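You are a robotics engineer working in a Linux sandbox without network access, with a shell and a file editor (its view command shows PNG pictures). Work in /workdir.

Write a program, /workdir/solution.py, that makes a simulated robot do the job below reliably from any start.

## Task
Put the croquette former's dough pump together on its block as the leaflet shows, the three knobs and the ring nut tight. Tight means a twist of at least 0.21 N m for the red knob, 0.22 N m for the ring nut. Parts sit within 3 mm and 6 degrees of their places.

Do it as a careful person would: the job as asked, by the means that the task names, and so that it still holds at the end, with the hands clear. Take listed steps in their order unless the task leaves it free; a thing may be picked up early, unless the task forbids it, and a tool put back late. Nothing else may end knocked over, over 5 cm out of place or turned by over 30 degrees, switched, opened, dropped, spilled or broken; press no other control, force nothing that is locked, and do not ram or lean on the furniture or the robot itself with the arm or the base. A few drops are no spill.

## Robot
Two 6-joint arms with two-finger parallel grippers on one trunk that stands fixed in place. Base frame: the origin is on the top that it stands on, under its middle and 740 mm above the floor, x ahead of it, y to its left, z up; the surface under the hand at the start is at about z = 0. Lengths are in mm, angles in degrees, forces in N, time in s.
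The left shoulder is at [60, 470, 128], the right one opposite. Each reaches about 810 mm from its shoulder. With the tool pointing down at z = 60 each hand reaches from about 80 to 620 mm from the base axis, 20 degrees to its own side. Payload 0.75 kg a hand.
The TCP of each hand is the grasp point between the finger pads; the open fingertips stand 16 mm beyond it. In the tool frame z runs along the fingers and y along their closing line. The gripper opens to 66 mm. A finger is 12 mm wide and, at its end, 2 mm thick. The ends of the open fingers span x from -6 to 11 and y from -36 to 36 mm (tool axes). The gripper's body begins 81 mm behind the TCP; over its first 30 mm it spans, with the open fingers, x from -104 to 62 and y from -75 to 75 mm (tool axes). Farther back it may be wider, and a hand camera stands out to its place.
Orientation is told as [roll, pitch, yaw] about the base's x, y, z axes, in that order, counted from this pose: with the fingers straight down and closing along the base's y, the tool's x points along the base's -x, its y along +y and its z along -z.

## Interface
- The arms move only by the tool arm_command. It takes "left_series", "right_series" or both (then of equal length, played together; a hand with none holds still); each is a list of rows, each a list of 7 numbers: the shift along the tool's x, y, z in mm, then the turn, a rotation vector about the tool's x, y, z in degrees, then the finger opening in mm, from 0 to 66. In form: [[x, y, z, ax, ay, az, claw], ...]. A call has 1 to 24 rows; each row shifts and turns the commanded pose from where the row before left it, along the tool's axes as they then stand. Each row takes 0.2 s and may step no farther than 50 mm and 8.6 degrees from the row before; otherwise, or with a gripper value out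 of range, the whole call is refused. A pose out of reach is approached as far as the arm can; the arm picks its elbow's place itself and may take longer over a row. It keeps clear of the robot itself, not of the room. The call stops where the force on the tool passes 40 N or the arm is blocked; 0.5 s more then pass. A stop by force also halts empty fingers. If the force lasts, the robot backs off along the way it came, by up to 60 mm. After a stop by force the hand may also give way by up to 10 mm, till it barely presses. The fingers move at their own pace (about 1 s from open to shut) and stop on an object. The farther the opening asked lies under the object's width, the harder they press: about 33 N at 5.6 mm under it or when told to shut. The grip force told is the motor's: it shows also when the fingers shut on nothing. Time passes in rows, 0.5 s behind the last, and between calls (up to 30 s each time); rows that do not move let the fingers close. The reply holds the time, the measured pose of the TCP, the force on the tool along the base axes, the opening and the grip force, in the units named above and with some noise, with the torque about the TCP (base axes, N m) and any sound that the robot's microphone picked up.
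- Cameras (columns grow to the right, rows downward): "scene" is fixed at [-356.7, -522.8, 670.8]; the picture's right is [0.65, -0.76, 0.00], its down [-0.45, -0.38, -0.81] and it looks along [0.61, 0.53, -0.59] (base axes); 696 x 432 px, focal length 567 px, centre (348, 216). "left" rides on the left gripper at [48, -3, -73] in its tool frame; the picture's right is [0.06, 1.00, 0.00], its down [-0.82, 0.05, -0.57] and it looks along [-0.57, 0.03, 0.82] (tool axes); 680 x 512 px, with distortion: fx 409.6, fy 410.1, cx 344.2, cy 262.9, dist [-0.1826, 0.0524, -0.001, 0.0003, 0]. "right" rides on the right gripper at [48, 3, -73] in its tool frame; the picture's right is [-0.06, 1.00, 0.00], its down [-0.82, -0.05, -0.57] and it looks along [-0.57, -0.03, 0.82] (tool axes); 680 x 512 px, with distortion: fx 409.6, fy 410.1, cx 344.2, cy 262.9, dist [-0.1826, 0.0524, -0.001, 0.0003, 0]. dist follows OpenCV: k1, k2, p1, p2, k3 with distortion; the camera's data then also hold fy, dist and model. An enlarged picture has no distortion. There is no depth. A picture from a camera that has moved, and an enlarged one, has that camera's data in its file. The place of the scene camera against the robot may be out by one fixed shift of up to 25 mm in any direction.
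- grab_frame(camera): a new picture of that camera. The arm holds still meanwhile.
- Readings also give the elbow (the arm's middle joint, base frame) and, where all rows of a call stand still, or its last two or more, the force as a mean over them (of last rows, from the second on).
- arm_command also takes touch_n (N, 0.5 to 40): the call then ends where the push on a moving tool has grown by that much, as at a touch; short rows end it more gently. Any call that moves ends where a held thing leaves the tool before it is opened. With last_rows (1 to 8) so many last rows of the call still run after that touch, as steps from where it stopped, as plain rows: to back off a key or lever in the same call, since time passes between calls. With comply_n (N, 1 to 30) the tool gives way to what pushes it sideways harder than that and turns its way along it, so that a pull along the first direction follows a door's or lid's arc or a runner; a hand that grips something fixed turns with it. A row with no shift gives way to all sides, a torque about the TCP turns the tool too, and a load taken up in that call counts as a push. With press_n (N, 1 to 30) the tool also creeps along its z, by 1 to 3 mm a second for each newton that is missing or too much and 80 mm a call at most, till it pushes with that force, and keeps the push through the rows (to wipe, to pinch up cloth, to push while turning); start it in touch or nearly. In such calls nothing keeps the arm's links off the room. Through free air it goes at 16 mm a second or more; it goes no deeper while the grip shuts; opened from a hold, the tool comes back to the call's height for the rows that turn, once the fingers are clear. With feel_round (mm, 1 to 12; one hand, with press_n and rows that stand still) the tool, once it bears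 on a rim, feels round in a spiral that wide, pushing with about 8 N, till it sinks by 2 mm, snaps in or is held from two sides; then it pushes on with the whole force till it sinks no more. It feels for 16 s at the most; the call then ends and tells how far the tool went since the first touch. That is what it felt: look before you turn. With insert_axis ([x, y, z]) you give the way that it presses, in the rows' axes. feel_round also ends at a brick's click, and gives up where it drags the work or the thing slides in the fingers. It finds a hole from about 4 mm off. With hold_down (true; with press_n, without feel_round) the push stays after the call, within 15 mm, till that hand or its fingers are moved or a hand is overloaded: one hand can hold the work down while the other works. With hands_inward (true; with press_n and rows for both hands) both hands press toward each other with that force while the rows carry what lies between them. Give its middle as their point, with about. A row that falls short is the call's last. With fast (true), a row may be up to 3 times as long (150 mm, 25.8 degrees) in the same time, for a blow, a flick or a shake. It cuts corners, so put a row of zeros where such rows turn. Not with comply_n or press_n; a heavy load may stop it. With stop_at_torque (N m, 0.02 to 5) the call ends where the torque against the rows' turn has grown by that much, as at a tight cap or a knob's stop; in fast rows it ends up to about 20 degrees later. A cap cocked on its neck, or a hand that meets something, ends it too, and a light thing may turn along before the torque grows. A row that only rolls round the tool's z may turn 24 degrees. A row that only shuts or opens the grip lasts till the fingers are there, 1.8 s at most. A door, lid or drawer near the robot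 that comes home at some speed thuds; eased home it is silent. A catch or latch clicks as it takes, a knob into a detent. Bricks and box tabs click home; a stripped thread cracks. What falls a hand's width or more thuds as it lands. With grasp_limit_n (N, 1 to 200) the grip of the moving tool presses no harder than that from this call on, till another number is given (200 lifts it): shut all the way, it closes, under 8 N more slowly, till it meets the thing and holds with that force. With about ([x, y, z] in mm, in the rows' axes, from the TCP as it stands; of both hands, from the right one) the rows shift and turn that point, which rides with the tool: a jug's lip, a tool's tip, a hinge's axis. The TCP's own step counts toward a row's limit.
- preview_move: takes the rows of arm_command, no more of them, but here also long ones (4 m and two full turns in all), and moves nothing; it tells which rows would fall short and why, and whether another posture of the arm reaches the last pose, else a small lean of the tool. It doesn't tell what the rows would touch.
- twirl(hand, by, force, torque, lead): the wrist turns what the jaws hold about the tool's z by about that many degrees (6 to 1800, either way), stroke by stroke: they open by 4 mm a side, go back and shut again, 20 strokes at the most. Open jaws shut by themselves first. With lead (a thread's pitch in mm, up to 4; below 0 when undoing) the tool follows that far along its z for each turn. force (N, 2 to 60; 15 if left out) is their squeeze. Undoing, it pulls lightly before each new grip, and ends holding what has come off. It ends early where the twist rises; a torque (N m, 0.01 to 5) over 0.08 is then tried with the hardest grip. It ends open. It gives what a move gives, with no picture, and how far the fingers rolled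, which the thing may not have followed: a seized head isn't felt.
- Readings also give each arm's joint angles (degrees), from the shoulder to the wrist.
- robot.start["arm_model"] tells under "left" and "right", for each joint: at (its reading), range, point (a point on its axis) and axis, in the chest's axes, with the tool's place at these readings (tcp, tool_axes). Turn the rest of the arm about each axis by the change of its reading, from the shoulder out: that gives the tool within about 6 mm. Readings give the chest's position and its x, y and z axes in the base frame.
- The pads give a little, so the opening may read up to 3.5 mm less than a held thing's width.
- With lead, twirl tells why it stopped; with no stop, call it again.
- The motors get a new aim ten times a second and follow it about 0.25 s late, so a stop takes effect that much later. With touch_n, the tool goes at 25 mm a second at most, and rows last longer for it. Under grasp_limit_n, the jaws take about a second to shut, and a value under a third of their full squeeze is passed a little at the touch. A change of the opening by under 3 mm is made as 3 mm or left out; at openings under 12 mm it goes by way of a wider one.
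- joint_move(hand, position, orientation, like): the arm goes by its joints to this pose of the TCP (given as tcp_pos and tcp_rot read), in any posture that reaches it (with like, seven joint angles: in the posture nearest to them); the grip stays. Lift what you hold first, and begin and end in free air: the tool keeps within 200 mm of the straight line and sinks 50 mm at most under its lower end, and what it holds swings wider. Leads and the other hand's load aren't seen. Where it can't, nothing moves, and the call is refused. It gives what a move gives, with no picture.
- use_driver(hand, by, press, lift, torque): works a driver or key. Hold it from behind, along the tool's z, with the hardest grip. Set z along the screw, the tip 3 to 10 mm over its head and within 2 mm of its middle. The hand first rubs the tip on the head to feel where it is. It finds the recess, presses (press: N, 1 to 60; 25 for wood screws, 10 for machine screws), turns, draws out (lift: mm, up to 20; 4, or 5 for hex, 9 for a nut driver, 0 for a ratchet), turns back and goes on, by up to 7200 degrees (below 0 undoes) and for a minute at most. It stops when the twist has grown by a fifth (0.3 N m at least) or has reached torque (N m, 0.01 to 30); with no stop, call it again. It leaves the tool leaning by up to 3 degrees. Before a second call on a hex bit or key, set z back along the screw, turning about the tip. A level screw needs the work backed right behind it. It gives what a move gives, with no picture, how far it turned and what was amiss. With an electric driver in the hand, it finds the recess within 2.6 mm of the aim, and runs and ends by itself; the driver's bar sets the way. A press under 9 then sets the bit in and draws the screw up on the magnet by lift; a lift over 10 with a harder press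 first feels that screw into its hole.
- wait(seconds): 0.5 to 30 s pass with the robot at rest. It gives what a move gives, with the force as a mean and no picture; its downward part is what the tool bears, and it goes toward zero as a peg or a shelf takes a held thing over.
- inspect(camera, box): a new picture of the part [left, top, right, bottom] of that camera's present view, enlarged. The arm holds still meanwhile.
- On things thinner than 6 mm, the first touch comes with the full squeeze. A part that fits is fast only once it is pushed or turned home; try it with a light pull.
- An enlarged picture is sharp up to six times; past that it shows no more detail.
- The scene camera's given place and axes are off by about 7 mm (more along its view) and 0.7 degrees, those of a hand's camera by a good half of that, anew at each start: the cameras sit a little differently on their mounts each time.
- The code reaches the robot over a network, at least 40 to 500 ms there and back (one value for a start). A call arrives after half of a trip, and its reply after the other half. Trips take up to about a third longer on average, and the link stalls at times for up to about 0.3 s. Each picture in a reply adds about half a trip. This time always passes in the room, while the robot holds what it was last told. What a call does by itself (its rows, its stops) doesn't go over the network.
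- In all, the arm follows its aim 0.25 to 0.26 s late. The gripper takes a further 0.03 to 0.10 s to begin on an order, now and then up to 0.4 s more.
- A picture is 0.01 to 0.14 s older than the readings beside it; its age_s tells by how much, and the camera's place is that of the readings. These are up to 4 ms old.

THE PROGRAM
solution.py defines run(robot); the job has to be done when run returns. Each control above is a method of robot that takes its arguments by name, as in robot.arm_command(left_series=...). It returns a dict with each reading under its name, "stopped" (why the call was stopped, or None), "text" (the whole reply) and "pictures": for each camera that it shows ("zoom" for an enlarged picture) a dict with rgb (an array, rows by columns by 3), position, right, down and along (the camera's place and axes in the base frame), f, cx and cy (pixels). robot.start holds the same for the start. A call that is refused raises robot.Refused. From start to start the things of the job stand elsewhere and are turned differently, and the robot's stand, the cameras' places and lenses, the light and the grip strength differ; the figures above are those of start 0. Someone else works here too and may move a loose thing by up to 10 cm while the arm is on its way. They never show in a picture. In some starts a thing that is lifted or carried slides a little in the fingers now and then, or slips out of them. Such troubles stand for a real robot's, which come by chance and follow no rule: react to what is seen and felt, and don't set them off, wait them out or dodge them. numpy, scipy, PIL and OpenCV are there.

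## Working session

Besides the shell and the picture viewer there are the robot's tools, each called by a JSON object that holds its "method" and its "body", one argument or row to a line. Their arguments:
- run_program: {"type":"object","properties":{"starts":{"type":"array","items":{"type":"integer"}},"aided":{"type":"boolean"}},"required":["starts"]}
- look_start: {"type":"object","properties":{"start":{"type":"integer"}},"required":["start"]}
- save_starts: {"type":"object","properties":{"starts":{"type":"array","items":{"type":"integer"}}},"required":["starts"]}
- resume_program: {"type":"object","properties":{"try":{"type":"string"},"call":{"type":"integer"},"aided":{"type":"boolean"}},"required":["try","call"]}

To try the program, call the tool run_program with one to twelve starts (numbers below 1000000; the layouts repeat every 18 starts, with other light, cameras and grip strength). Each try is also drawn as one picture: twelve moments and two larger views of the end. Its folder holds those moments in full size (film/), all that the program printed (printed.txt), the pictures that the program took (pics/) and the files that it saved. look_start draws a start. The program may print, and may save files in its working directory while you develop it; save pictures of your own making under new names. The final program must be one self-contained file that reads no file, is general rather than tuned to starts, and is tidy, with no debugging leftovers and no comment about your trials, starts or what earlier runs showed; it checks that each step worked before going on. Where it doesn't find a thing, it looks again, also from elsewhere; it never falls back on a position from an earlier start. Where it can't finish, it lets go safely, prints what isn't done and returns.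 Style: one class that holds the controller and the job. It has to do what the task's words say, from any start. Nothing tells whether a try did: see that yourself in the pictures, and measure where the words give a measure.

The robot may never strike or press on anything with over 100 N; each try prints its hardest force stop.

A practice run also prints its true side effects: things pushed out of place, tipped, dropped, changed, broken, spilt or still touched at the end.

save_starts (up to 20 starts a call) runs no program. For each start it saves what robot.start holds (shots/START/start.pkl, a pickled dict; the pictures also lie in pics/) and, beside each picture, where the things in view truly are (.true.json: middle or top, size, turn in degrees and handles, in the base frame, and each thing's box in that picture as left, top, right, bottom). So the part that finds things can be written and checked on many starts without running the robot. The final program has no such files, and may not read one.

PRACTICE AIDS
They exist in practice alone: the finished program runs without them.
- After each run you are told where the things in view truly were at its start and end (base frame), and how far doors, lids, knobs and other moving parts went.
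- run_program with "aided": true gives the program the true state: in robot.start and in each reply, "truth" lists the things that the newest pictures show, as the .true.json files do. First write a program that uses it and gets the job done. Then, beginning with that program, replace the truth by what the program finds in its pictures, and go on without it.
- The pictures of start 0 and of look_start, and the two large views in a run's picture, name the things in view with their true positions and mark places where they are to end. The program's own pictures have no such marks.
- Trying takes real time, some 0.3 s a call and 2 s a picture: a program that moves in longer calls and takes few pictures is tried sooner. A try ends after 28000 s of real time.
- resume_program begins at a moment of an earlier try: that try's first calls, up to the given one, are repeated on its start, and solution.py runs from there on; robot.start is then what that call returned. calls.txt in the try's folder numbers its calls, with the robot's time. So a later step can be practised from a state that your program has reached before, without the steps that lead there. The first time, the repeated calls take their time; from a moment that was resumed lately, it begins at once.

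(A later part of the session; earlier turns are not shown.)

```bash
cd /workdir && cat src/40_vision.py src/45_find.py
```

```text
# ---------------------------------------------------------------- pictures

def project(view, points):
    """Pixels of points in the frame that view.camera is given in; far off if out of sight."""
    local = (points - view.camera[:3, 3]) @ view.camera[:3, :3]
    depth = np.maximum(local[..., 2], 1e-3)
    x, y = local[..., 0] / depth, local[..., 1] / depth
    r2 = np.minimum(x * x + y * y, 2.5)
    k1, k2, p1, p2, k3 = view.distortion
    gain = 1 + r2 * (k1 + r2 * (k2 + r2 * k3))
    bent = np.stack([x * gain + 2 * p1 * x * y + p2 * (r2 + 2 * x * x),
                     y * gain + 2 * p2 * x * y + p1 * (r2 + 2 * y * y)], -1)
    return np.clip(bent * view.focal + view.centre, -3000, 3000)


def on_level(view, pixels, z):
    """Where the sight lines through pixels meet the level at height z."""
    flat = (np.asarray(pixels, float).reshape(-1, 1, 2) - view.centre) / view.focal
    flat = cv2.undistortPoints(flat, np.eye(3), view.distortion)[:, 0]
    ray = np.c_[flat, np.ones(len(flat))] @ view.camera[:3, :3].T
    eye = view.camera[:3, 3]
    return eye + ray * ((z - eye[2]) / np.minimum(ray[:, 2:], -1e-3))


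def sample(image, pixels):
    """Image values at a two-dimensional array of pixels; zero outside the picture."""
    pixels = pixels.astype(np.float32)
    return cv2.remap(image, pixels[..., 0], pixels[..., 1], cv2.INTER_LINEAR)


def edge_pixels(view, shape, frame, free):
    """The shape's edges that show in the free part of the picture, with pixels and normals."""
    edges = edges_seen(shape, apply(inv(frame), view.camera[:3, 3]))
    pixels = project(view, apply(frame, edges[:, :3]))
    run = project(view, apply(frame, edges[:, :3] + edges[:, 3:])) - pixels
    length = norm(run, axis=1)
    keep = (sample(free, pixels[None])[0] > 0.99) & (length > 0.3 * np.median(length))
    normals = np.c_[-run[keep, 1], run[keep, 0]] / length[keep, None]
    return edges[keep, :3], pixels[keep], normals


def nearest_edges(view, pixels, normals, reach):
    """How far along each normal a clear edge lies, and its contrast."""
    offsets = np.arange(-reach - 1, reach + 1.01, 0.5)
    line = pixels[:, None] + offsets[:, None] * normals[:, None]
    beside = normals[:, None, ::-1] * (1.5, -1.5)
    profile = sum(sample(view.image, line + side * beside) for side in (-1, 0, 1)) / 3
    slope = norm(profile[:, 2:] - profile[:, :-2], axis=2)
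    before, middle, after = slope[:, :-2], slope[:, 1:-1], slope[:, 2:]
    offsets = offsets[2:-2]
    peaks = middle * (middle > before) * (middle >= after)
    best = (np.sqrt(peaks) * np.exp(-(offsets / reach) ** 2)).argmax(1)
    at = np.arange(len(pixels)), best
    bend = np.minimum(before[at] - 2 * middle[at] + after[at], -1e-6)
    return offsets[best] + np.clip(0.25 * (before[at] - after[at]) / bend, -0.5, 0.5), peaks[at]


def fit_shape(view, shape, start, doubt, reaches=(8, 5, 3, 2, 2), free=None, expected=None):
    """Moves a shape from the pose start till its edges lie on the picture's.

    doubt holds how far the pose may be from expected: along and about the outer axes.
    """
    free = view.free if free is None else free
    expected = start if expected is None else expected
    prior = np.diag(1 / np.asarray(doubt, float) ** 2)
    fit = SimpleNamespace(frame=start, support=0.0, count=0, information=prior)
    for reach in reaches:
        points, pixels, normals = edge_pixels(view, shape, fit.frame, free)
        if len(points) < 12:
            return SimpleNamespace(frame=start, support=0.0, count=0, information=prior)
        offsets, contrast = nearest_edges(view, pixels, normals, reach)
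        found = pixels + normals * offsets[:, None]
        trust = np.clip(contrast / view.grain - 1, 0, 3) / 3

        def misfit(frame):
            return np.einsum('ij,ij->i', project(view, apply(frame, points)) - found, normals)

        for _ in range(3):
            error = misfit(fit.frame)
            slopes = np.stack([misfit(nudged(fit.frame, step)) - error for step in 0.01 * np.eye(6)], 1) / 0.01
            weight = trust / (1 + (error / (0.3 * reach)) ** 2) / max(1.0, 0.5 * reach) ** 2
            fit.information = slopes.T @ (slopes * weight[:, None])
            pull = slopes.T @ (weight * error) + prior @ step_between(expected, fit.frame)
            fit.frame = nudged(fit.frame, -np.linalg.solve(fit.information + prior, pull))
        agree = (np.abs(misfit(fit.frame)) < 1.0) & (trust > 0.3)
        fit.support, fit.count = agree.mean(), int(agree.sum())
    return fit


def edge_field(image, grain, blur):
    """Edge directions as doubled angles, so that light and dark sides count alike."""
    gx, gy = (cv2.Sobel(image, -1, *order, scale=1 / 8) for order in ((1, 0), (0, 1)))
    field = np.dstack([(gx * gx - gy * gy).sum(2), 2 * (gx * gy).sum(2)])
    field /= norm(field, axis=2, keepdims=True) + (2 * grain) ** 2
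    return cv2.GaussianBlur(field, (0, 0), blur)


def doubled(normals):
    return np.c_[normals[:, 0] ** 2 - normals[:, 1] ** 2, 2 * normals[:, 0] * normals[:, 1]]


def edge_pattern(pixels, normals, size):
    pattern = np.zeros((*size, 2), np.float32)
    np.add.at(pattern, tuple(np.round(pixels[:, ::-1]).astype(int).T), doubled(normals))
    return pattern


def search_level(view, shape, z, area, yaws, cell=2.0):
    """Likely poses of a shape whose rims at height z lie somewhere in an area of the table."""
    rims = shape.rims[np.abs(shape.rims[:, 2] - z) < 0.1]
    half = int(norm(rims[:, :2], axis=1).max() / cell) + 2
    xs, ys = (np.arange(low - half * cell, high + half * cell, cell) for low, high in area)
    grid = np.dstack([*np.meshgrid(xs, ys), np.full((len(ys), len(xs)), z)])
    pixels = project(view, grid)
    top = sample(cv2.GaussianBlur(view.image, (0, 0), 0.8), pixels)
    usable = cv2.erode(sample(view.free, pixels), np.ones((5, 5), np.uint8))
    field = edge_field(top, view.grain, 1.2) * usable[..., None]
    found = []
    for yaw in yaws:
        spin = turn((0, 0, yaw))[:2, :2]
        pattern = edge_pattern(rims[:, :2] @ spin.T / cell + half, (rims[:, 4:2:-1] * (1, -1)) @ spin.T,
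                               (2 * half + 1,) * 2)
        _, score, _, (column, row) = cv2.minMaxLoc(cv2.matchTemplate(field, pattern, cv2.TM_CCORR))
        found.append((score, upright((xs[column + half], ys[row + half], 0), yaw)))
    return [frame for _, frame in sorted(found, key=lambda entry: -entry[0])]


def seen_from(view, frame):
    """The same view with its camera given in another frame."""
    return SimpleNamespace(**{**vars(view), 'camera': inv(frame) @ view.camera})


def without(free, outlines, margin):
    """The free part of a picture less these outlines and a margin round them."""
    hidden = np.zeros(free.shape, np.uint8)
    for outline in outlines:
        corners = [np.round(outline).astype(np.int32)]
        cv2.polylines(cv2.fillPoly(hidden, corners, 1), corners, True, 1, 2 * margin + 1)
    return free * (1 - hidden)


def outlines_of(view, shape, frame):
    """Outlines in the picture that together cover a shape."""
    return [hull(project(view, apply(frame, np.vstack(wall)))) for wall in shape.walls]

# ---------------------------------------------------------------- finding things

WORK_AREA = np.array([(-70.0, 680.0), (-560.0, 560.0)])
ON_LEVEL = (6, 6, 0.7, 0.2, 0.2, 10)
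SURE_MATCH = 0.38


def area_mask(view, area):
    """The pixels that look at an area of the table."""
    rows, columns = view.free.shape
    spots = on_level(view, np.mgrid[2:columns:4, 2:rows:4].T.reshape(-1, 2), 10.0)[:, :2]
    inside = ((spots > area[:, 0]) & (spots < area[:, 1])).all(1).reshape(rows // 4, -1)
    return cv2.resize(inside.astype(np.float32), (columns, rows), interpolation=cv2.INTER_NEAREST)


def colour_masks(view, table):
    """Which pixels are red, blue, warm or white, judged against the table's own colour."""
    logs = 2 * np.log(view.image + 0.5)
    tones = np.dstack([logs[..., 0] - logs[..., 1], logs[..., 2] - logs[..., 1], logs.max(2)])
    known = tones[table > 0] if table.any() else tones.reshape(-1, 3)
    dull = known[known[:, 2] <= np.percentile(known[:, 2], 70)]
    red, blue, light = np.moveaxis(tones - np.median(dull, axis=0), 2, 0)
    masks = {'red': (red > 0.3) & (blue > -0.4 * red), 'blue': (blue > 0.3) & (red < -0.05),
             'warm': (blue < -0.27) & (blue < -0.8 * red) & (red > -0.1),
             'white': (light > 0.48) & (np.abs(blue) < 0.3) & (np.abs(red) < 0.25)}
    return {name: np.uint8(mask & (table > 0)) for name, mask in masks.items()}


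def colour_share(view, kind, frame):
    """How much of a part's outline at this pose is filled with its colour."""
    outline = 1 - without(np.ones_like(view.free), outlines_of(view, kind.shape, frame), 0)
    share = (colour_masks(view, view.free)[kind.colour] * outline).sum() / (outline.sum() + 1)
    LOG('colour share', kind.name, share)  # dev
    return share


def overlap(first, second):
    """The share that two convex outlines have in common."""
    first, second = np.float32(first), np.float32(second)
    common = cv2.intersectConvexConvex(first, second)[0]
    return common / (cv2.contourArea(first) + cv2.contourArea(second) - common + 1e-6)


def patches_of(colours, name):
    """Outlines of the patches of a colour, also along with what glare or shade has given another."""
    for mask, gap in ((colours[name], 3), (colours[name] | colours['white'] | colours['warm'], 5)):
        mask = cv2.morphologyEx(mask, cv2.MORPH_CLOSE, np.ones((gap, gap), np.uint8))
        for contour in cv2.findContours(mask, cv2.RETR_EXTERNAL, cv2.CHAIN_APPROX_SIMPLE)[0]:
            area, (left, top, width, height) = cv2.contourArea(contour), cv2.boundingRect(contour)
            if area > 25 and colours[name][top:top + height, left:left + width].sum() > 0.08 * area:
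                yield hull(contour[:, 0])


def silhouette(view, shape, frame):
    return hull(project(view, apply(frame, shape.corners)))


def middle_of(outline):
    moments = cv2.moments(np.float32(outline))
    return np.array([moments['m10'], moments['m01']]) / (moments['m00'] + 1e-9)


def covering(view, shape, rests, patch):
    """Those of the resting poses that, moved onto a patch of the picture, cover it best."""
    spot, guesses = on_level(view, middle_of(patch), shape.height / 2)[0] * (1, 1, 0), []
    for rest in rests:
        seen_at = on_level(view, middle_of(silhouette(view, shape, pose(spot) @ rest)), shape.height / 2)[0]
        frame = pose((2 * spot - seen_at) * (1, 1, 0)) @ rest
        guesses.append((overlap(patch, silhouette(view, shape, frame)), frame))
    best = max(share for share, _ in guesses)
    return [frame for share, frame in guesses if share > max(0.4, best - 0.15)]


def snap_to_edges(views, shape, starts, reach):
    """How well a shape meets the views' edges when slid by up to reach from the best start, and where."""
    shifts = np.mgrid[-reach:reach + 1, -reach:reach + 1, 0:1].reshape(3, -1).T
    best = 0.0, None
    for frame in starts:
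        met, seen = np.zeros((2, len(shifts)))
        for view in views:
            points, _, normals = edge_pixels(view, shape, frame, np.ones_like(view.free))
            if len(points):
                field = sample(view.field, project(view, apply(frame, points) + shifts[:, None]))
                met += (field[..., :2] * doubled(normals)).sum((1, 2))
                seen += field[..., 2].sum(1)
        match = met / np.maximum(seen, 150)
        if match.max() > best[0]:
            best = match.max(), pose(shifts[match.argmax()]) @ frame
    return best


def spot_standing(view, kind):
    """Parts of a kind that may stand on the patches of its colour, with their certainty."""
    for patch in patches_of(view.colours, kind.colour):
        _, start = snap_to_edges([view], kind.shape, covering(view, kind.shape, rests_of(kind, 0), patch), 8)
        if start is not None:
            fit = fit_shape(view, kind.shape, start, ON_LEVEL, (4, 3, 2, 2))
            score = fit.support * overlap(patch, silhouette(view, kind.shape, fit.frame))
            yield score / kind.sure, new_part(kind, levelled(fit.frame, start))


def spot_cover(view):
    """The clear cover has no colour of its own, so it is found by its outline."""
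    for start in search_level(view, COVER.shape, 8.0, WORK_AREA, range(-180, 180, 6), 3.0)[:2]:
        fit = fit_shape(view, COVER.shape, start, ON_LEVEL, (10, 7, 5, 3, 2))
        yield fit.support * min(1.0, fit.count / 200) / COVER.sure, new_part(COVER, levelled(fit.frame, start))


def spot_fallen(views, kind):
    """A part that has fallen may rest in several ways, which takes all views together to tell apart."""
    rests = [rest for tilt in (0, *kind.rests) for rest in rests_of(kind, tilt)]
    for view in views:
        for patch in patches_of(view.colours, kind.colour):
            match, frame = snap_to_edges(views, kind.shape, covering(view, kind.shape, rests, patch), 4)
            if frame is not None:
                yield match / SURE_MATCH, new_part(kind, frame)


def spot_shafts(views, holder, around):
    """A stray shaft mirrors what is round it, so it is sought by its edges: in, on and off its block."""
    top = HOLDER.shape.height
    guesses = [(SHAFT.showing, holder @ pose(hole), 1, hole) for hole in HOLDER_HOLES]
    guesses += [(SHAFT.shape, holder @ upright((*hole[:2], top - 3), yaw) @ pose(rotation=turn((0, tilt, 0))), 3, None)
                for hole, tilt, yaw in product(HOLDER_HOLES, (25, 40, 55), range(0, 360, 10))]
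    guesses += [(SHAFT.shape, holder @ pose((x, 0, top)), 22, None) for x in (-36, 0, 36)]
    guesses += [(SHAFT.shape, pose((*(around[:2] + step), 0)), 22, None)
                for step in np.mgrid[-88:89:44, -88:89:44].reshape(2, -1).T]
    for view, (level, area) in product(views, ((0, WORK_AREA), (top, holder[:2, 3:] + (-80, 80)))):
        lying = search_level(seen_from(view, pose((0, 0, level))), LYING_SHAFT, 5.0, area, range(0, 180, 5), 1.5)
        guesses += [(SHAFT.shape, lifted(frame, level) @ resting(SHAFT, 90), 4, None) for frame in lying[:12]]
    for shape, start, reach, hole in guesses:
        match, frame = snap_to_edges(views, shape, [start], reach)
        if frame is not None:
            middle = apply(inv(holder) @ frame, (0, 0, SHAFT.shape.height / 2))
            if (np.abs(middle[:2]) < HOLDER.shape.corners[:, :2].max(0)).all() == (underside(SHAFT, frame) > 1):
                yield match / SURE_MATCH, new_part(SHAFT, frame, hole)


def same_spot(part, other):
    """Whether two sightings are too close together to be of two parts."""
    first, second = (apply(one.frame, (0, 0, one.kind.shape.height / 2))[:2] for one in (part, other))
    if part.kind is SHAFT and other.kind is HOLDER:
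        return False
    return norm(first - second) < max(22, 0.8 * part.kind.radius * (other.kind is part.kind))


def find_leaflet(views):
    """The frame at the middle of the leaflet's foot: where paper borders on table in the views."""
    across, heights = np.linspace(-200, 200, 17), np.arange(10, 70, 10)[:, None]
    paper = np.r_[leaflet_face(across, 7), leaflet_face([-202, 202], heights)]
    beside = np.r_[leaflet_face(across, 0) - (8, 0, 0), leaflet_face([-218, 218], heights)]
    spots = np.mgrid[440:660:5, -260:300:8, 0:1].reshape(3, -1).T[:, None]
    masks = [cv2.blur(colour_masks(view, area_mask(view, WORK_AREA) * view.free)['white'] * view.free, (5, 5))
             for view in views]
    found = []
    for yaw in np.arange(-18, 19, 2.5):
        spin, score = turn((0, 0, yaw)), 0
        for view, mask in zip(views, masks):
            inner, outer = (project(view, spots + points @ spin.T) for points in (paper, beside))
            score = score + ((sample(mask, inner) - sample(mask, outer)) * sample(view.free, outer)).sum(1)
        found.append((score.max(), upright(spots[score.argmax(), 0], yaw)))
    score, frame = max(found, key=lambda entry: entry[0])
    LOG('leaflet', score, frame[:2, 3], yaw_of(frame))  # dev
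    return frame if score > 8 else None
```

```bash
cd /workdir && cat src/50_kin.py src/55_misc.py src/60_arm.py
```

```text
# ---------------------------------------------------------------- arms

JOINTS = [0, 1, 3, 4, 5, 6]
WAIST_LIMIT = 75.0
FINGERTIPS = 16.0
FINGER_ENDS = [(-1, 0, FINGERTIPS - 1), (8.6, 0, FINGERTIPS)]
BODY_CORNERS = [(-104, -75, -95), (-104, 75, -95), (63, -75, -84), (63, 75, -84), (60, 0, -65)]


def read_pose(reply, hand):
    angles = Rotation.from_euler('xyz', reply[f'{hand}_tcp_rot'], degrees=True)
    return pose(reply[f'{hand}_tcp_pos'], angles.as_matrix() @ FINGERS_DOWN)


def picture_pose(picture):
    axes = np.c_[picture['right'], picture['down'], picture['along']]
    return pose(picture['position'], Rotation.from_matrix(axes).as_matrix())


def arm_chain(start, hand):
    """The joint axes and the tool of an arm at its first readings, in the base frame."""
    model = start['arm_model'][hand]
    chest = np.round(start['chest position'])
    points, axes = np.array(model['point'])[JOINTS] + chest, np.array(model['axis'])[JOINTS]
    tool = pose(model['tcp'] + chest, Rotation.from_matrix(np.transpose(model['tool_axes'])).as_matrix())
    return SimpleNamespace(at=np.array(model['at'])[JOINTS], limits=np.array(model['range'])[JOINTS],
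                           points=points, axes=axes / norm(axes, axis=1)[:, None], tool=tool,
                           shoulder=points[1], wrist=apply(inv(tool), points[4]),
                           clockwise=np.sign(axes[5] @ tool[:3, 2]),
                           upper_arm=norm(points[2] - points[1]), forearm=norm(points[4] - points[2]))


def forward(chain, angles):
    """The tool's pose at these joint angles, and the joints' points and axes."""
    frame, points, axes = np.eye(4), [], []
    for point, axis, angle in zip(chain.points, chain.axes, angles - chain.at):
        points.append(apply(frame, point))
        axes.append(frame[:3, :3] @ axis)
        spin = turn(axis * angle)
        frame = frame @ pose(point - spin @ point, spin)
    return frame @ chain.tool, np.array(points), np.array(axes)


def sag_and_play(chain, angles):
    """How far the joints' aims lie off their readings under the arm's weight, and by friction."""
    _, (_, shoulder, elbow, _, wrist, _), _ = forward(chain, angles)
    lever = (elbow - shoulder)[:2] @ (wrist - shoulder)[:2] / norm((wrist - shoulder)[:2]) / 300
    return (np.array([0, -0.55 - 0.9 * lever, -0.5, 0, 0, 0]),
            np.array([0.26, 0.4 + 0.46 * lever, 0.37, 0.08, 0.05, 0.22]))


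def solve_angles(chain, goal, angles):
    """The joint angles near these that put the tool at the goal, or None."""
    angles = np.array(angles, float)
    for _ in range(40):
        tool, points, axes = forward(chain, angles)
        slopes = np.r_[np.radians(np.cross(axes, tool[:3, 3] - points).T), axes.T]
        step = np.linalg.lstsq(slopes, step_between(tool, goal), rcond=None)[0]
        angles += step * min(1.0, 12 / (np.abs(step).max() + 1e-9))
        if np.abs(step).max() < 0.01:
            return angles
    return None


def bearing_of(chain, point):
    return np.degrees(np.arctan2(point[1] - chain.shoulder[1], point[0] - chain.shoulder[0]))


def spare_reach(chain, tool):
    """How much farther the wrist could go: away from the shoulder, and round toward the trunk."""
    wrist = apply(tool, chain.wrist)
    swing = np.radians(WAIST_LIMIT - abs(bearing_of(chain, wrist)))
    offset = wrist - chain.shoulder
    return np.array([chain.upper_arm + chain.forearm - norm(offset), swing * norm(offset[:2])])


def wrist_is_easy(chain, tool):
    """Whether the fingers point well below the line of the forearm, without being bent too far back."""
    wrist = apply(tool, chain.wrist)
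    line, unswing = wrist - chain.shoulder, turn((0, 0, -bearing_of(chain, wrist)))
    cosine = (chain.forearm ** 2 + line @ line - chain.upper_arm ** 2) / (2 * chain.forearm * norm(line))
    rise = np.arcsin(line[2] / norm(line)) - np.arccos(np.clip(cosine, -1, 1))
    along, _, up = turn((0, np.degrees(rise), 0)) @ unswing @ tool[:3, 2]
    return up < -0.2 and along > -0.53


def within_reach(chain, tool, spare=6.0):
    """The pose, leant as far as it takes to bring the wrist into its range."""
    bearing = bearing_of(chain, tool[:3, 3])
    for _ in range(90):
        outward, sideways = spare_reach(chain, tool) < spare
        if not outward and not sideways:
            break
        lean = turn((0, 0, bearing)) @ (0.5 * sideways * np.sign(bearing), -0.5 * outward, 0)
        tool = nudged(tool, np.r_[0, 0, 0, lean])
    return tool


def to_polar(chain, tool):
    """The wrist's bearing and distance from the arm's base, then the tool's height, yaw and lean."""
    wrist = apply(tool, chain.wrist)
    bearing = bearing_of(chain, wrist)
    rotation = turn((0, 0, -bearing)) @ tool[:3, :3] @ FINGERS_DOWN
    axis = np.array([-rotation[1, 2], rotation[0, 2], 0])
    lean = axis / (norm(axis) + 1e-12) * np.degrees(np.arctan2(norm(axis), rotation[2, 2]))
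    return np.r_[bearing, norm((wrist - chain.shoulder)[:2]), tool[2, 3],
                 yaw_of(turn(-lean) @ rotation), lean[:2]]


def from_polar(chain, polar):
    bearing, distance, height, yaw, *lean = polar
    rotation = turn((*lean, 0)) @ turn((0, 0, yaw)) @ FINGERS_DOWN
    hand = pose((*((distance, 0) - (rotation @ chain.wrist)[:2]), height), rotation)
    return upright((*chain.shoulder[:2], 0), bearing) @ hand


def sweep(chain, start, goal, stride):
    """Poses on the way round the arm's base from start to goal, slowing toward the end."""
    first, last = to_polar(chain, start), to_polar(chain, goal)
    change = last - first
    length = max(norm([np.radians(change[0]) * max(first[1], last[1]), *change[1:3]]),
                 6 * norm([change[0] + change[3], *change[4:]]))
    count = int(length / stride) + 1
    weights = np.r_[0.6, np.ones(count - 1), 0.5, 0.2] if length > 4 else np.ones(count)
    parts = np.cumsum(weights) / weights.sum()
    return [within_reach(chain, from_polar(chain, first + change * part), (2, -6)) for part in parts]


def grasp_pose(kind, frame, yaw, pitch):
    """The tool pose that has a part between the pads."""
    pad = np.array([kind.off_centre + 2 * abs(np.sin(np.radians(pitch))), 0, FINGERTIPS - kind.contact / 2])
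    tool = hand_pose((0, 0, 0), yaw, pitch)
    lowest = apply(tool, FINGER_ENDS)[:, 2].min()
    x, y, z = apply(frame, (0, 0, kind.tips + kind.contact / 2)) - apply(tool, pad)
    z = max(z, underside(kind, frame) + 0.5 - lowest) if is_tipped(frame) else frame[2, 3] + kind.tips - lowest
    return pose((x, y, z), tool[:3, :3])


def grasp_yaws(part):
    """A part on its side is taken across its axis, any other from every side."""
    if is_tipped(part.frame) and tilt_of(part.frame) < 170:
        return wrap(np.degrees(np.arctan2(part.frame[1, 2], part.frame[0, 2])) + np.array([0, 180]))
    return range(-180, 180, 15)


def hand_clearance(tool, opening, points):
    """The least distance of the fingers, camera and gripper body from these points and the table."""
    def box(*gaps):
        return (norm(np.maximum(gaps, 0), axis=0) + np.minimum(np.max(gaps, axis=0), 0)).min()

    x, y, z = apply(inv(tool), points).T
    beside, back = np.abs(y) - opening / 2, np.clip(FINGERTIPS - z, 0, 70)
    thickness = np.where(back < 40, 2 + 0.45 * back, 42)
    return min(box(np.abs(x - 3) - 7 - 0.2 * back, np.maximum(-beside, beside - thickness), z - FINGERTIPS),
               box(np.abs(x - 50) - 25, np.abs(y) - 25, z + 55),
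               box(np.abs(x + 21) - 83, np.abs(y) - 75, z + 81),
               apply(tool, BODY_CORNERS)[:, 2].min() - 3)


def load_clearance(shape, frame, points):
    """The least distance of a carried part from these points."""
    local, sides = apply(inv(frame), points), circle(1.0, corners=16).T
    outside = (local[:, :2] @ sides - (shape.corners[:, :2] @ sides).max(0)).max(1)
    return np.maximum(outside, np.abs(local[:, 2] - shape.height / 2) - shape.height / 2).min()


def finger_shadow(opening, side):
    """The outline of a finger and its carriage as the hand camera sees it, in the tool's frame."""
    corners = np.array([(8.6, 0, 15.5), (8.6, 2, 15.5), (18.5, 20, -30), (18.5, 110, -30), (-30, 110, -51),
                        (-30, 0, -51), (-13.5, 0, -51), (-0.8, 0, 14.5)])
    corners = (corners + (0, opening / 2, 0)) * (1, side, 1)
    return along_lines(corners, np.roll(corners, -1, 0), 2.0)[:, :3]


# ---------------------------------------------------------------- the robot at work

WIDEST = 66.0
STILL = np.zeros(6)
STEEPEST = 56          # how far a hand leans at the most
PRESS = 3.0             # how far the command goes past a seat, so that the soft arm bears on it
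STROKE = (-163, 145)    # the wrist's roll between which a screwing stroke runs
DETOUR = 4.5            # how much awkwardness a stop on the table has to save
PATIENCE = 6            # setbacks that one step may have

# Where the left hand looks from (position, yaw, pitch); the right one mirrors it.
SURVEY = (((190, 210, 340), 50, 30), ((410, 280, 340), -30, 0), ((270, 400, 340), -120, 30),
          ((330, 130, 340), -175, 30))
SECOND_SURVEY = (((200, 220, 320), -178, 15), ((440, 220, 320), -178, 30), ((160, 270, 320), 20, 30),
                 ((480, 270, 320), 120, 30))


class Setback(Exception):
    """A step did not work; it may be tried again."""


def new_place(frame, rise, keyed=False, step=None, index=None, hole=None):
    """Where a part is let go, coming down from rise above; keyed if its turn matters there."""
    return SimpleNamespace(frame=frame, rise=rise, keyed=keyed, step=step, index=index, hole=hole, arm=None)


class PumpJob:
    """The controller of both arms and the job that they do."""

    def __init__(self, robot):
        self.robot = robot
        self.arms = [self.new_arm(name, side) for name, side in (('left', 1), ('right', -1))]
        self.take_readings(robot.start)
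        for arm in self.arms:
            arm.command = self.resting_command(arm, arm.angles)
        self.block, self.leaflet = None, None
        self.sightings, self.parts, self.missed = [], [], []

    # ------------------------------------------------------------ readings and moves

    def new_arm(self, name, side):
        start = self.robot.start
        picture = start['pictures'][name]
        mount = inv(read_pose(start, name)) @ picture_pose(picture)
        return SimpleNamespace(name=name, side=side, chain=arm_chain(start, name), given_mount=mount,
                               mount=mount, distortion=np.array(picture['dist'], float), offsets=np.zeros(6),
                               friction=np.ones(6), opening=WIDEST, held=None, parked=False)

    @staticmethod
    def set_angles(arm, reading, rough):
        """The joints' readings are coarse, so they are refined by the pose read for the tool."""
        fine = solve_angles(arm.chain, reading, rough)
        arm.angles = rough if fine is None or np.abs(fine - rough).max() > 2 else fine
        arm.tool = forward(arm.chain, arm.angles + arm.offsets)[0]
        arm.roll = arm.chain.clockwise * arm.angles[5]

    def take_readings(self, reply):
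        for arm in self.arms:
            self.set_angles(arm, read_pose(reply, arm.name), np.array(reply[f'{arm.name}_joint angles'])[JOINTS])
            arm.width = reply[f'{arm.name}_gripper_width']
            arm.force = np.array(reply[f'{arm.name}_force'])
            arm.twist = reply[f'{arm.name}_wrist_torque'][2]

    @staticmethod
    def resting_command(arm, angles):
        """The command that holds the arm at these angles without leaning on its joints' friction."""
        return angles + sag_and_play(arm.chain, angles)[0]

    @staticmethod
    def rows_to(arm, aim):
        """The rows that take the arm's command on to these joint angles."""
        change = inv(forward(arm.chain, arm.command)[0]) @ forward(arm.chain, aim)[0]
        count = int(max(norm(change[:3, 3]) / 47, norm(turn_of(change)) / 8.1)) + 1
        aims = [forward(arm.chain, between)[0] for between in np.linspace(arm.command, aim, count + 1)]
        arm.command = aim
        return [step_between(np.eye(4), inv(a) @ b) for a, b in zip(aims, aims[1:])]

    def play(self, arm, rows, **options):
        """Plays rows on one arm and tells whether they ran to their end; a seventh number is the opening."""
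        series = [[*map(float, row), float(arm.opening)][:7] for row in rows]
        arm.opening, arm.parked = series[-1][6], False
        for first in range(0, len(series), 24):
            reply = self.robot.arm_command(**{f'{arm.name}_series': series[first:first + 24]}, **options)
            self.take_readings(reply)
            cut_short = bool(reply['stopped']) or 'out of reach' in reply['text']
            if cut_short:
                LOG('CUT', ' | '.join(l for l in reply['text'].split('\n') if not any(w in l for w in ('joint', 'elbow', 'chest', '_tcp_', 'torque:', '_force:'))))  # dev
                arm.command = self.resting_command(arm, arm.angles)
                break
        if arm.held and arm.width < arm.held.kind.width - 7:
            part, arm.held = arm.held, None
            part.frame = arm.tool @ part.grip
            self.forget(part, 'slipped out of the fingers')
        return not cut_short

    @staticmethod
    def poses_through(arm, goals, stride):
        return [tool for leg in zip((arm.tool, *goals), goals) for tool in sweep(arm.chain, *leg, stride)]

    @staticmethod
    def joint_path(arm, poses):
        """The joint readings at which the tool passes these poses, or None if it can't."""
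        path, angles = [], arm.angles + arm.offsets
        low, high = arm.chain.limits.T + arm.offsets + [[2], [-2]]
        for tool in poses:
            angles = solve_angles(arm.chain, tool, angles)
            if angles is None or (angles < low).any() or (angles > high).any():
                return None
            path.append(angles - arm.offsets)
        return path

    def can_reach(self, arm, *goals):
        return self.joint_path(arm, self.poses_through(arm, goals, 60)) is not None

    def rows_along(self, arm, path):
        """Rows that lead the joints along a path against their sag and friction, and each joint's last way."""
        rows, passed, way = [], arm.angles, np.zeros(6)
        for angles in path:
            moving = np.abs(angles - passed) > 0.04
            way = np.where(moving, np.sign(angles - passed), way)
            passed = np.where(moving, angles, passed)
            sag, play = sag_and_play(arm.chain, passed)
            rows += self.rows_to(arm, passed + sag + way * play * arm.friction)
        return rows, way

    def move(self, arm, *goals, stride=40.0, free=True, **options):
        """Moves the tool through the goals; free means that it is to touch nothing."""
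        path = self.joint_path(arm, self.poses_through(arm, goals, stride))
        if path is None:
            raise Setback(f'the {arm.name} arm cannot get there')
        before = arm.angles  # dev
        rows, way = self.rows_along(arm, path)
        ending = [STILL, *self.rows_to(arm, self.resting_command(arm, path[-1]))] if free else [STILL]
        arrived = self.play(arm, rows + ending, **options)
        LOG('move' if free else 'push', arm.name, arm.tool[:3, 3], 'err', step_between(goals[-1], arm.tool), 'F', arm.force, 'w', arm.width)  # dev
        MOVED(arm, before, path, way, free, len(rows))  # dev
        if free:
            miss = arm.tool[:3, 3] - goals[-1][:3, 3]
            if not arrived or (norm(miss) > 6 and arm.force @ miss > 6 * norm(miss)):
                raise Setback(f'the {arm.name} arm was held up on its way')
            self.learn(arm, arm.angles - path[-1], way, norm(miss) > 6)

    @staticmethod
    def learn(arm, miss, way, far_off):
        """Puts what the joints missed their goal by down to their sag and, if it is little, their friction."""
        if far_off:
            arm.command = arm.command + 0.85 * miss
        else:
            arm.command = arm.command + 0.3 * miss * np.abs(way)
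            play = np.maximum(sag_and_play(arm.chain, arm.angles)[1], 0.4)
            arm.friction = np.clip(arm.friction - 0.08 * miss * way / play, 0.6, 1.4)

    def settle(self, arm, goal, point=(0, 0, FINGERTIPS), within=0.8):
        """Trims the pose till a point of the tool is close to where the goal has it."""
        for slack in within + 0.15 * np.arange(7):
            miss = norm((apply(goal, point) - apply(arm.tool, point)) * (1, 1, 0.4))
            if miss < slack and norm(step_between(goal, arm.tool)[3:]) < slack:
                return
            self.move(arm, goal, stride=10)

    def ease(self, arm):
        """The rows that take the push off whatever the hand bears on."""
        return self.rows_to(arm, self.resting_command(arm, arm.angles))

    def set_fingers(self, arm, opening, **options):
        self.play(arm, [*self.ease(arm), (*STILL, min(WIDEST, opening))], **options)
        LOG('fingers', opening, arm.width)  # dev

    def roll(self, arm, angle, pause=0, **options):
        """Rolls the hand clockwise, seen from above; tells whether it got all the way."""
        count = int(abs(angle) / 23.9) + 1
        arm.command = arm.command + (0, 0, 0, 0, 0, arm.chain.clockwise * angle)
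        T0, q0 = arm.tool, arm.roll  # dev
        arrived = self.play(arm, [(0, 0, 0, 0, 0, angle / count)] * count + [STILL] * pause, **options)
        LOG('roll %.0f did %.1f q6 %.0f' % (angle, arm.roll - q0, arm.roll), 'shift', arm.tool[:3, 3] - T0[:3, 3], 'M', arm.twist, 'F', arm.force, 'w', arm.width)  # dev
        return arrived

    # ------------------------------------------------------------ looking

    def look(self, arm):
        """A fresh picture from a hand, with what is needed to measure in it."""
        picture = self.robot.grab_frame(camera=arm.name)['pictures'][arm.name]
        self.set_angles(arm, picture_pose(picture) @ inv(arm.given_mount), arm.angles)
        image = cv2.GaussianBlur(np.sqrt(picture['rgb'].astype(np.float32)), (0, 0), 0.7)
        grain = max(0.03, 0.7 * np.median(norm(image[:170, 2:] - image[:170, :-2], axis=2)))
        view = SimpleNamespace(arm=arm, angles=arm.angles, image=image, grain=grain, camera=arm.mount,
                               focal=np.array([picture['f'], picture['fy']]), distortion=arm.distortion,
                               centre=np.array([picture['cx'], picture['cy']]) - 0.5)
        fingers = [project(view, finger_shadow(arm.width, side)) for side in (-1, 1)]
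        view.free = without(np.pad(np.ones(np.array(image.shape[:2]) - 8, np.float32), 4), fingers, 7)
        view.camera = arm.tool @ arm.mount
        view.rgb = picture['rgb']  # dev
        SAVE(self, view)  # dev
        return view

    @staticmethod
    def aimed_at(arm, point, distance, yaw, pitch=0.0, slant=20.0):
        """A tool pose whose camera has the point in sight, that many degrees off the fingers' direction."""
        tool = hand_pose((0, 0, 0), yaw, pitch)
        sight = turn((0, -slant, 0)) @ (0, 0, distance)
        return within_reach(arm.chain, pose(point - apply(tool, arm.mount[:3, 3] + sight), tool[:3, :3]), 25)

    def sight_block(self, view):
        """Looks for the bare block in a view and, if it shows, calibrates with it."""
        if self.block is None:
            area, yaws = ((150, 450), (-200, 200)), range(-180, 180, 5)
        else:
            area = self.block[:2, 3:] + (-50, 50)
            yaws = yaw_of(self.block) + np.array([-8, -4, 0, 4, 8])
        starts = search_level(view, BLOCK, BLOCK_Z, area, yaws)[:2]
        fits = [fit_shape(view, BLOCK, start, (30, 30, 30, 6, 6, 6), (14, 10, 7, 5, 3, 2, 2))
                for start in starts]
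        fit = max(fits, key=lambda fit: fit.count)
        LOG('block', view.arm.name, round(fit.support, 2), fit.count, step_between(np.eye(4), fit.frame))  # dev
        if fit.support < 0.6 or fit.count < 150:
            return False
        spread = 4 * inv(fit.information + 1e-6 * np.eye(6)) + np.diag([0.4] * 3 + [0.08] * 3) ** 2
        self.sightings.append(SimpleNamespace(arm=view.arm, angles=view.angles, block=inv(view.camera) @ fit.frame,
                                              weight=inv(np.linalg.cholesky(spread))))
        self.calibrate(fit.frame if self.block is None else self.block)
        return True

    def calibrate(self, block):
        """Finds the joint offsets, camera mounts and block pose that explain all sightings best."""
        doubt = np.tile([2.0] * 6 + [4.0] * 3 + [0.4] * 3, 2)

        def misfit(values):
            self.block = upright((*values[:2], 0), values[2])
            for arm, own in zip(self.arms, values[3:].reshape(2, 12)):
                arm.offsets, arm.mount = own[:6], nudged(arm.given_mount, own[6:])
            return np.r_[values[3:] / doubt, *(
                seen.weight @ step_between(self.block, self.camera_at(seen.arm, seen.angles) @ seen.block)
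                for seen in self.sightings)]

        known = [np.r_[arm.offsets, step_between(arm.given_mount, arm.mount)] for arm in self.arms]
        best = least_squares(misfit, np.r_[block[:2, 3], yaw_of(block), *known], x_scale='jac', ftol=1e-3)
        misfit(best.x)
        LOG('calib', best.x, 'rms', np.sqrt(np.mean(best.fun[24:] ** 2)).round(2))  # dev
        for arm in self.arms:
            arm.tool = forward(arm.chain, arm.angles + arm.offsets)[0]

    @staticmethod
    def camera_at(arm, angles):
        return forward(arm.chain, angles + arm.offsets)[0] @ arm.mount

    @staticmethod
    def lookouts(arm, table):
        return [within_reach(arm.chain, hand_pose((x, y * arm.side, z), yaw * arm.side, pitch))
                for (x, y, z), yaw, pitch in table]

    def views_from(self, arm, tools):
        """Pictures from those of the poses that the arm gets to, taken as they are asked for."""
        for tool in tools:
            if self.can_reach(arm, tool):
                self.make_room(arm)
                arm.opening = WIDEST
                try:
                    self.travel(arm, tool)
                except Setback as setback:
                    print(f'A look is left out: {setback}.')
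                    continue
                yield self.look(arm)

    def find_block(self):
        """Looks over the middle of the table, where both hands reach, till the block shows."""
        for arm, (x, y) in product(self.arms[::-1], ((280, 20), (280, -110), (280, 150), (390, 20), (190, 20))):
            point = np.array([x, -y * arm.side, 30.0])
            tool = self.aimed_at(arm, point, 340, bearing_of(arm.chain, point), -20, 22)
            if any(map(self.sight_block, self.views_from(arm, [tool]))):
                return
        raise Setback('the pump block was not found')

    def gauge_arm(self, arm):
        """Looks at the block from several sides."""
        for turned, pitch, distance in ((-70, 0, 230), (-35, -35, 290), (0, 0, 170), (25, -15, 240), (65, 0, 220)):
            centre = apply(self.block, (0, 20 * arm.side, 30))
            yaw = bearing_of(arm.chain, centre) + turned * arm.side
            for view in self.views_from(arm, [self.aimed_at(arm, centre, distance, yaw, pitch)]):
                self.sight_block(view)
```

```bash
cd /workdir && cat src/62_where.py src/65_plan.py
```

```text
    # ------------------------------------------------------------ what stands where

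    def survey(self):
        """Calibrates both arms and finds the block, the leaflet and the parts."""
        self.find_block()
        views = []
        for arm in self.arms[::-1]:
            self.gauge_arm(arm)
            views += self.views_from(arm, self.lookouts(arm, SURVEY))
        for view in views:
            view.camera = self.camera_at(view.arm, view.angles)
            self.sight_block(view)
        for view in views:
            view.camera = self.camera_at(view.arm, view.angles)
        self.leaflet = find_leaflet(views)
        self.note_parts(views)
        for arm, tool in ((arm, tool) for arm in self.arms for tool in self.lookouts(arm, SECOND_SURVEY)):
            if any(map(self.lacking, ON_TABLE)):
                self.note_parts(self.views_from(arm, [tool]))
        GAUGE(self)  # dev
        LOG([(p.kind.name, *p.frame[:2, 3].round().tolist()) for p in self.parts])  # dev

    def table_view(self, view):
        """The view cut down to the table, without the leaflet and what is known, with its colours and edges."""
        hidden = outlines_of(view, BLOCK, self.block)
        hidden += [outline for part in self.parts if part.kind is not HOLDER or not self.lacking(SHAFT)
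                   for outline in outlines_of(view, part.kind.shape, part.frame)]
        if self.leaflet is not None:
            paper = leaflet_face(np.linspace(-215, 215, 12), [[0], [130], [270]])
            hidden.append(hull(project(view, apply(self.leaflet, np.r_[paper, [(195, -215, 0), (195, 215, 0)]]))))
        free = without(view.free * area_mask(view, WORK_AREA), hidden, 3)
        field = np.dstack([edge_field(view.image, 2 * view.grain, 0.8) * free[..., None], free])
        return SimpleNamespace(**{**vars(view), 'free': free, 'field': field, 'colours': colour_masks(view, free)})

    def spot(self, views):
        """The parts that the views may show on the table, each with a certainty that is over 1 if it is sure."""
        astray = {part.kind.name: part for part in self.missed if self.lacking(part.kind)}
        for kind in (kind for kind in ON_TABLE if kind.colour):
            if kind.rests and kind.name in astray:
                yield from spot_fallen(views, kind)
            else:
                yield from (found for view in views for found in spot_standing(view, kind))
        for view in views if self.lacking(COVER) else ():
            yield from spot_cover(view)
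        for holder in self.loose(HOLDER) if SHAFT.name in astray else ():
            yield from spot_shafts(views, holder.frame, astray[SHAFT.name].frame[:3, 3])

    def note_parts(self, views):
        """Adds what the views show of the parts whose whereabouts are not known, the surest first."""
        found = list(self.spot([self.table_view(view) for view in views]))
        seen = list(self.parts)
        for certainty, part in sorted(found, key=lambda entry: -entry[0]):
            in_vain = sum(same_spot(part, other) and abs(tilt_of(part.frame) - tilt_of(other.frame)) < 15
                          for other in self.missed if other.kind is part.kind)
            if certainty < 1 or in_vain > 1 or any(same_spot(part, other) for other in seen):
                continue
            seen.append(part)
            LOG('spotted', part.kind.name, part.frame[:3, 3], 'tilt %.0f' % tilt_of(part.frame), 'yaw %.0f' % yaw_of(part.frame), '%.2f' % certainty, self.lacking(part.kind))  # dev
            if self.lacking(part.kind):
                self.parts.append(part)
                if part.kind is HOLDER:
                    self.parts += [new_part(SHAFT, part.frame @ pose(hole), hole) for hole in HOLDER_HOLES]

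    def lacking(self, kind):
        return sum(part.kind is kind for part in self.parts) < kind.count

    def loose(self, kind):
        return [part for part in self.parts if part.kind is kind and part.home is None]

    def forget(self, part, reason):
        """Strikes a part off that is not where it should be, along with what stands in it."""
        self.parts = [other for other in self.parts
                      if other is not part and (part.kind is not HOLDER or other.hole is None)]
        self.missed.append(part)
        raise Setback(f'the {part.kind.name} {reason}')

    def search(self, kind):
        """Looks for a part: from three sides round where it was last known, then all over the table."""
        rounds = [(arm, [tool]) for table in (SURVEY, SECOND_SURVEY) for arm in self.arms
                  for tool in self.lookouts(arm, table)]
        for part in [part for part in self.missed if part.kind is kind][-1:]:
            point = part.frame[:3, 3] * (1, 1, 0)
            arm = self.arms[int(point[1] < self.block[1, 3])]
            rounds.insert(0, (arm, [self.aimed_at(arm, point, 270, bearing_of(arm.chain, point) + turned, slant=28)
                                    for turned in (-80, 0, 80)]))
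        for arm, tools in rounds:
            if self.lacking(kind):
                clear = [tool for tool in tools if self.strain(arm, tool, WIDEST, self.obstacles()) < np.inf]
                self.note_parts(self.views_from(arm, clear))

    def obstacles(self, but=None):
        """Points on everything that a hand has to keep clear of."""
        points = [apply(self.block, BLOCK.rims[::3, :3])]
        points += lathe((48, 20), (48, 45), *((25, z) for z in range(60, 400, 30)))
        for arm in self.arms:
            points += lathe((100, 15), (80, 50), (80, 90), (60, 130), centre=arm.chain.shoulder[:2])
        if self.leaflet is not None:
            points.append(apply(self.leaflet, leaflet_face(np.linspace(-214, 214, 30), np.c_[0:271:15])))
            points.append(apply(self.leaflet, [(x, y, 0) for x in range(0, 200, 15) for y in (-214, 214)]))
        points += [apply(part.frame, part.kind.shape.rims[::4, :3]) for part in self.parts if part is not but]
        return np.vstack(points)

    # ------------------------------------------------------------ planning

    def routes(self, arm, start, goal):
        """Ways from start to goal over everything on the table: straight first, then by open space."""
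        level = 14 + max(STUD_Z, *(part.frame[2, 3] + part.kind.shape.height for part in self.parts
                                   if part is not arm.held))

        def raised(tool):
            lowest = apply(tool, (0, 0, FINGERTIPS))[2]
            if arm.held:
                lowest = min(lowest, underside(arm.held.kind, tool @ arm.held.grip))
            return within_reach(arm.chain, lifted(tool, max(0, level - lowest)), 3)

        first, last = raised(start), raised(goal)
        polar = [to_polar(arm.chain, tool) for tool in (first, last)]
        middle = [from_polar(arm.chain, np.r_[-45 * arm.side, 360, max(first[2, 3], last[2, 3]) + 10, end[3:]]) for end in polar]
        for way in ([first, last], [first, *middle, last]):
            way = [tool for before, tool in zip([start, *way], way) if norm(step_between(before, tool)) > 1]
            yield [*way[:-1], goal] if way and norm(step_between(way[-1], goal)) <= 1 else [*way, goal]

    def route(self, arm, goal):
        """Of the ways that the arm can go, the one with more room round the hand and its load."""
        points = self.obstacles(arm.held)

        def room(way):
            least = 10.0
            for tool in (tool for leg in zip(way, way[1:-1]) for tool in sweep(arm.chain, *leg, 40)):
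                least = min(least, hand_clearance(tool, arm.opening, points))
                if arm.held:
                    least = min(least, load_clearance(arm.held.kind.shape, tool @ arm.held.grip, points))
            return least

        return max(self.routes(arm, arm.tool, goal), key=lambda way: (self.can_reach(arm, *way), room(way)))

    def travel(self, arm, goal):
        self.move(arm, *(self.route(arm, goal) if self.parts else [goal]))

    def make_room(self, arm):
        """Takes the other arm out of this one's way."""
        for other in self.arms:
            if other is not arm:
                self.park(other)

    def park(self, arm):
        if not arm.parked:
            self.travel(arm, hand_pose((260, 390 * arm.side, 200), -20 * arm.side))
            arm.parked = True

    def passable(self, arm, goals):
        """Whether the arm can pass through these poses, by its model and by the robot's own word."""
        poses = self.poses_through(arm, goals, 60)
        path = self.joint_path(arm, poses)
        if path is None:
            return False
        ends = {int(np.argmin([norm(step_between(goal, tool)) for tool in poses])) for goal in goals}
        chosen = sorted(ends | {*np.linspace(0, len(path) - 1, 24 - len(ends)).round().astype(int)})
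        aims = [arm.command, *(self.resting_command(arm, path[i]) for i in chosen)]
        aims = [forward(arm.chain, angles)[0] for angles in aims]
        rows = [[*map(float, step_between(np.eye(4), inv(a) @ b)), float(arm.opening)] for a, b in zip(aims, aims[1:])]
        return 'fall short' not in self.robot.preview_move(**{f'{arm.name}_series': rows})['text']

    @staticmethod
    def strain(arm, tool, opening, points, rise=0.0):
        """How awkward a pose is for an arm; infinite if it is out of reach or too tight."""
        spare = np.minimum(spare_reach(arm.chain, tool), spare_reach(arm.chain, lifted(tool, rise)))
        twist = abs(to_polar(arm.chain, tool)[3])
        if spare.min() < 3 or twist > 160 or not wrist_is_easy(arm.chain, tool):
            return np.inf
        room = hand_clearance(tool, opening, points)
        if room < 0.5:
            return np.inf
        return (twist / 70) ** 2 + np.maximum(0, 1 - spare / (42, 22)) ** 2 @ (10, 6) + max(0, 1 - room / 14) ** 2 * 8

    def grasps(self, part, points):
        """Every arm, yaw and pitch with which a part can be taken, and how awkward that is."""
        kind, pitches = part.kind, sorted(range(-STEEPEST, STEEPEST + 1, 7), key=abs)
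        for pitch, arm, yaw in product(pitches, self.arms, grasp_yaws(part)):
            strain = self.strain(arm, grasp_pose(kind, part.frame, yaw, pitch), min(WIDEST, kind.width + 16), points,
                                 0 if part.hole is None else 20)
            tried = sum(before.arm is arm and abs(wrap(before.yaw - yaw)) <= 30 and abs(before.pitch - pitch) <= 7
                        for before in part.tried)
            if np.isfinite(strain):
                yield arm, yaw, pitch, strain + (pitch / 15.5) ** 2 + 2 * tried

    def options(self, part, places):
        """Every way to take a part to one of the places.

        A part that is screwed on needs an upright hand. One that is laid on its side is laid across
        the arm's reach, where the wrist can lean both ways to stand it up.
        """
        kind, points = part.kind, self.obstacles(part)

        @lru_cache(None)
        def putting(side, index, yaw, pitch):
            place = places[index]
            if abs(pitch) > (0 if kind.pitch and place.step else STEEPEST):
                return np.inf
            tool = grasp_pose(kind, spun(place.frame, yaw), yaw, pitch)
            return self.strain(self.arms[side < 0], tool, kind.width + 8, points, place.rise) + (pitch / 15.5) ** 2

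        for (arm, yaw, pitch, taking), (index, place) in product(self.grasps(part, points), enumerate(places)):
            end_pitch = wrap(pitch - lean_of(part.frame, yaw) + lean_of(place.frame, 0))
            if place.keyed:
                ends = np.arange(0, 360, kind.period) + yaw + round(yaw_of(place.frame) - yaw_of(part.frame))
            elif is_tipped(place.frame):
                ends = bearing_of(arm.chain, place.frame[:3, 3]) + np.array([-90, 90])
            else:
                ends = np.arange(0, 360, 15)
            cost, end = min((putting(arm.side, index, end, end_pitch), end) for end in wrap(ends))
            if np.isfinite(cost):
                yield SimpleNamespace(cost=taking + cost, arm=arm, part=part, place=place, yaw=yaw, pitch=pitch,
                                      end_yaw=end, end_pitch=end_pitch)

    def choose(self, options):
        """The easiest option that the arm can really go through."""
        for option in sorted(options, key=lambda option: option.cost)[:120]:
            arm, kind = option.arm, option.part.kind
            self.make_room(arm)
            grasp = grasp_pose(kind, option.part.frame, option.yaw, option.pitch)
            put = grasp_pose(kind, option.place.frame, option.end_yaw, option.end_pitch)
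            way = self.route(arm, self.hover_over(arm, kind, grasp))
            if self.passable(arm, [*way, grasp, *next(self.routes(arm, grasp, put))]):
                LOG('chosen', kind.name, arm.name, 'cost %.1f' % option.cost, option.yaw, option.pitch, option.end_yaw, option.end_pitch, 'tilt %.0f %.0f' % (tilt_of(option.part.frame), tilt_of(option.place.frame)), option.part.frame[:3, 3], option.place.frame[:3, 3])  # dev
                return option
        return None

    def upright_strain(self, arm, kind, frame, opening, points):
        return min(self.strain(arm, grasp_pose(kind, frame, yaw, 0), opening, points) for yaw in range(-180, 180, 30))

    def free_spots(self, arm, kind, points):
        """Clear spots on the table where an arm takes a part with ease, those toward the other arm first."""
        spots = [upright((x, y * arm.side, 0)) for x in range(120, 481, 40) for y in range(-60, 381, 40)]
        spots.sort(key=lambda spot: norm(spot[:2, 3] - self.arms[arm.side > 0].chain.shoulder[:2]))
        return (spot for spot in spots if norm(points[:, :2] - spot[:2, 3], axis=1).min() > kind.radius + 25
                and self.upright_strain(arm, kind, spot, kind.width + 16, points) < 1.5)

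    def relays(self, part, step):
        """Ways to take a part to a spot from where it goes on into the pump, costed for the whole way."""
        kind, points = part.kind, self.obstacles()
        onward, arm = min(((self.upright_strain(arm, kind, place.frame, kind.width + 8, points), arm)
                           for arm in self.arms for place in self.open_places(step)), key=lambda entry: entry[0])
        if is_tipped(part.frame):
            rests = [resting(kind, way * tilt) for tilt in kind.rests for way in (1, -1)
                     if tilt < min(170, tilt_of(part.frame) + 10)]
            spots = [spot @ rest for arm in self.arms for spot in islice(self.free_spots(arm, kind, points), 0, None, 2)
                     for rest in (np.eye(4), *rests)]
        else:
            spots = islice(self.free_spots(arm, kind, points), 4)
        options = list(self.options(part, [new_place(spot, 10) for spot in spots]))
        for option in options:
            option.cost += DETOUR + min(onward, 20) + tilt_of(option.place.frame) / 2
        return options

    def hemmed_in(self, steps):
        """The parts of later steps, each with its step, that the pump will by then keep the hands from."""
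        pump = []
        for step in steps:
            for part in self.loose(step.kind) if pump else ():
                if not any(self.grasps(part, np.vstack([self.obstacles(part), *pump]))):
                    yield part, step
            pump += [apply(self.block @ pose((*spot, step.final + 4)), step.kind.shape.rims[::4, :3])
                     for spot in step.spots]

    def plan(self, steps):
        """The next part to move, and how: straight into the pump, unless a stop on the way is far easier."""
        step, parts = steps[0], self.loose(steps[0].kind)
        for part, later in self.hemmed_in(steps):
            option = self.choose(self.relays(part, later))
            if option:
                return option
        options = [option for part in parts for option in self.options(part, self.open_places(step))]
        if all(option.cost > DETOUR for option in options):
            options += [option for part in parts for option in self.relays(part, step)]
        option = self.choose(options)
        if option is None:
            raise Setback(f'no hand can get at the {step.kind.name}')
        return option

    @staticmethod
    def hover_over(arm, kind, grasp):
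        back = max(40.0, (kind.shape.height + 14 - kind.tips) / -grasp[2, 2])
        return within_reach(arm.chain, grasp @ pose((0, 0, -back)), 3)
```

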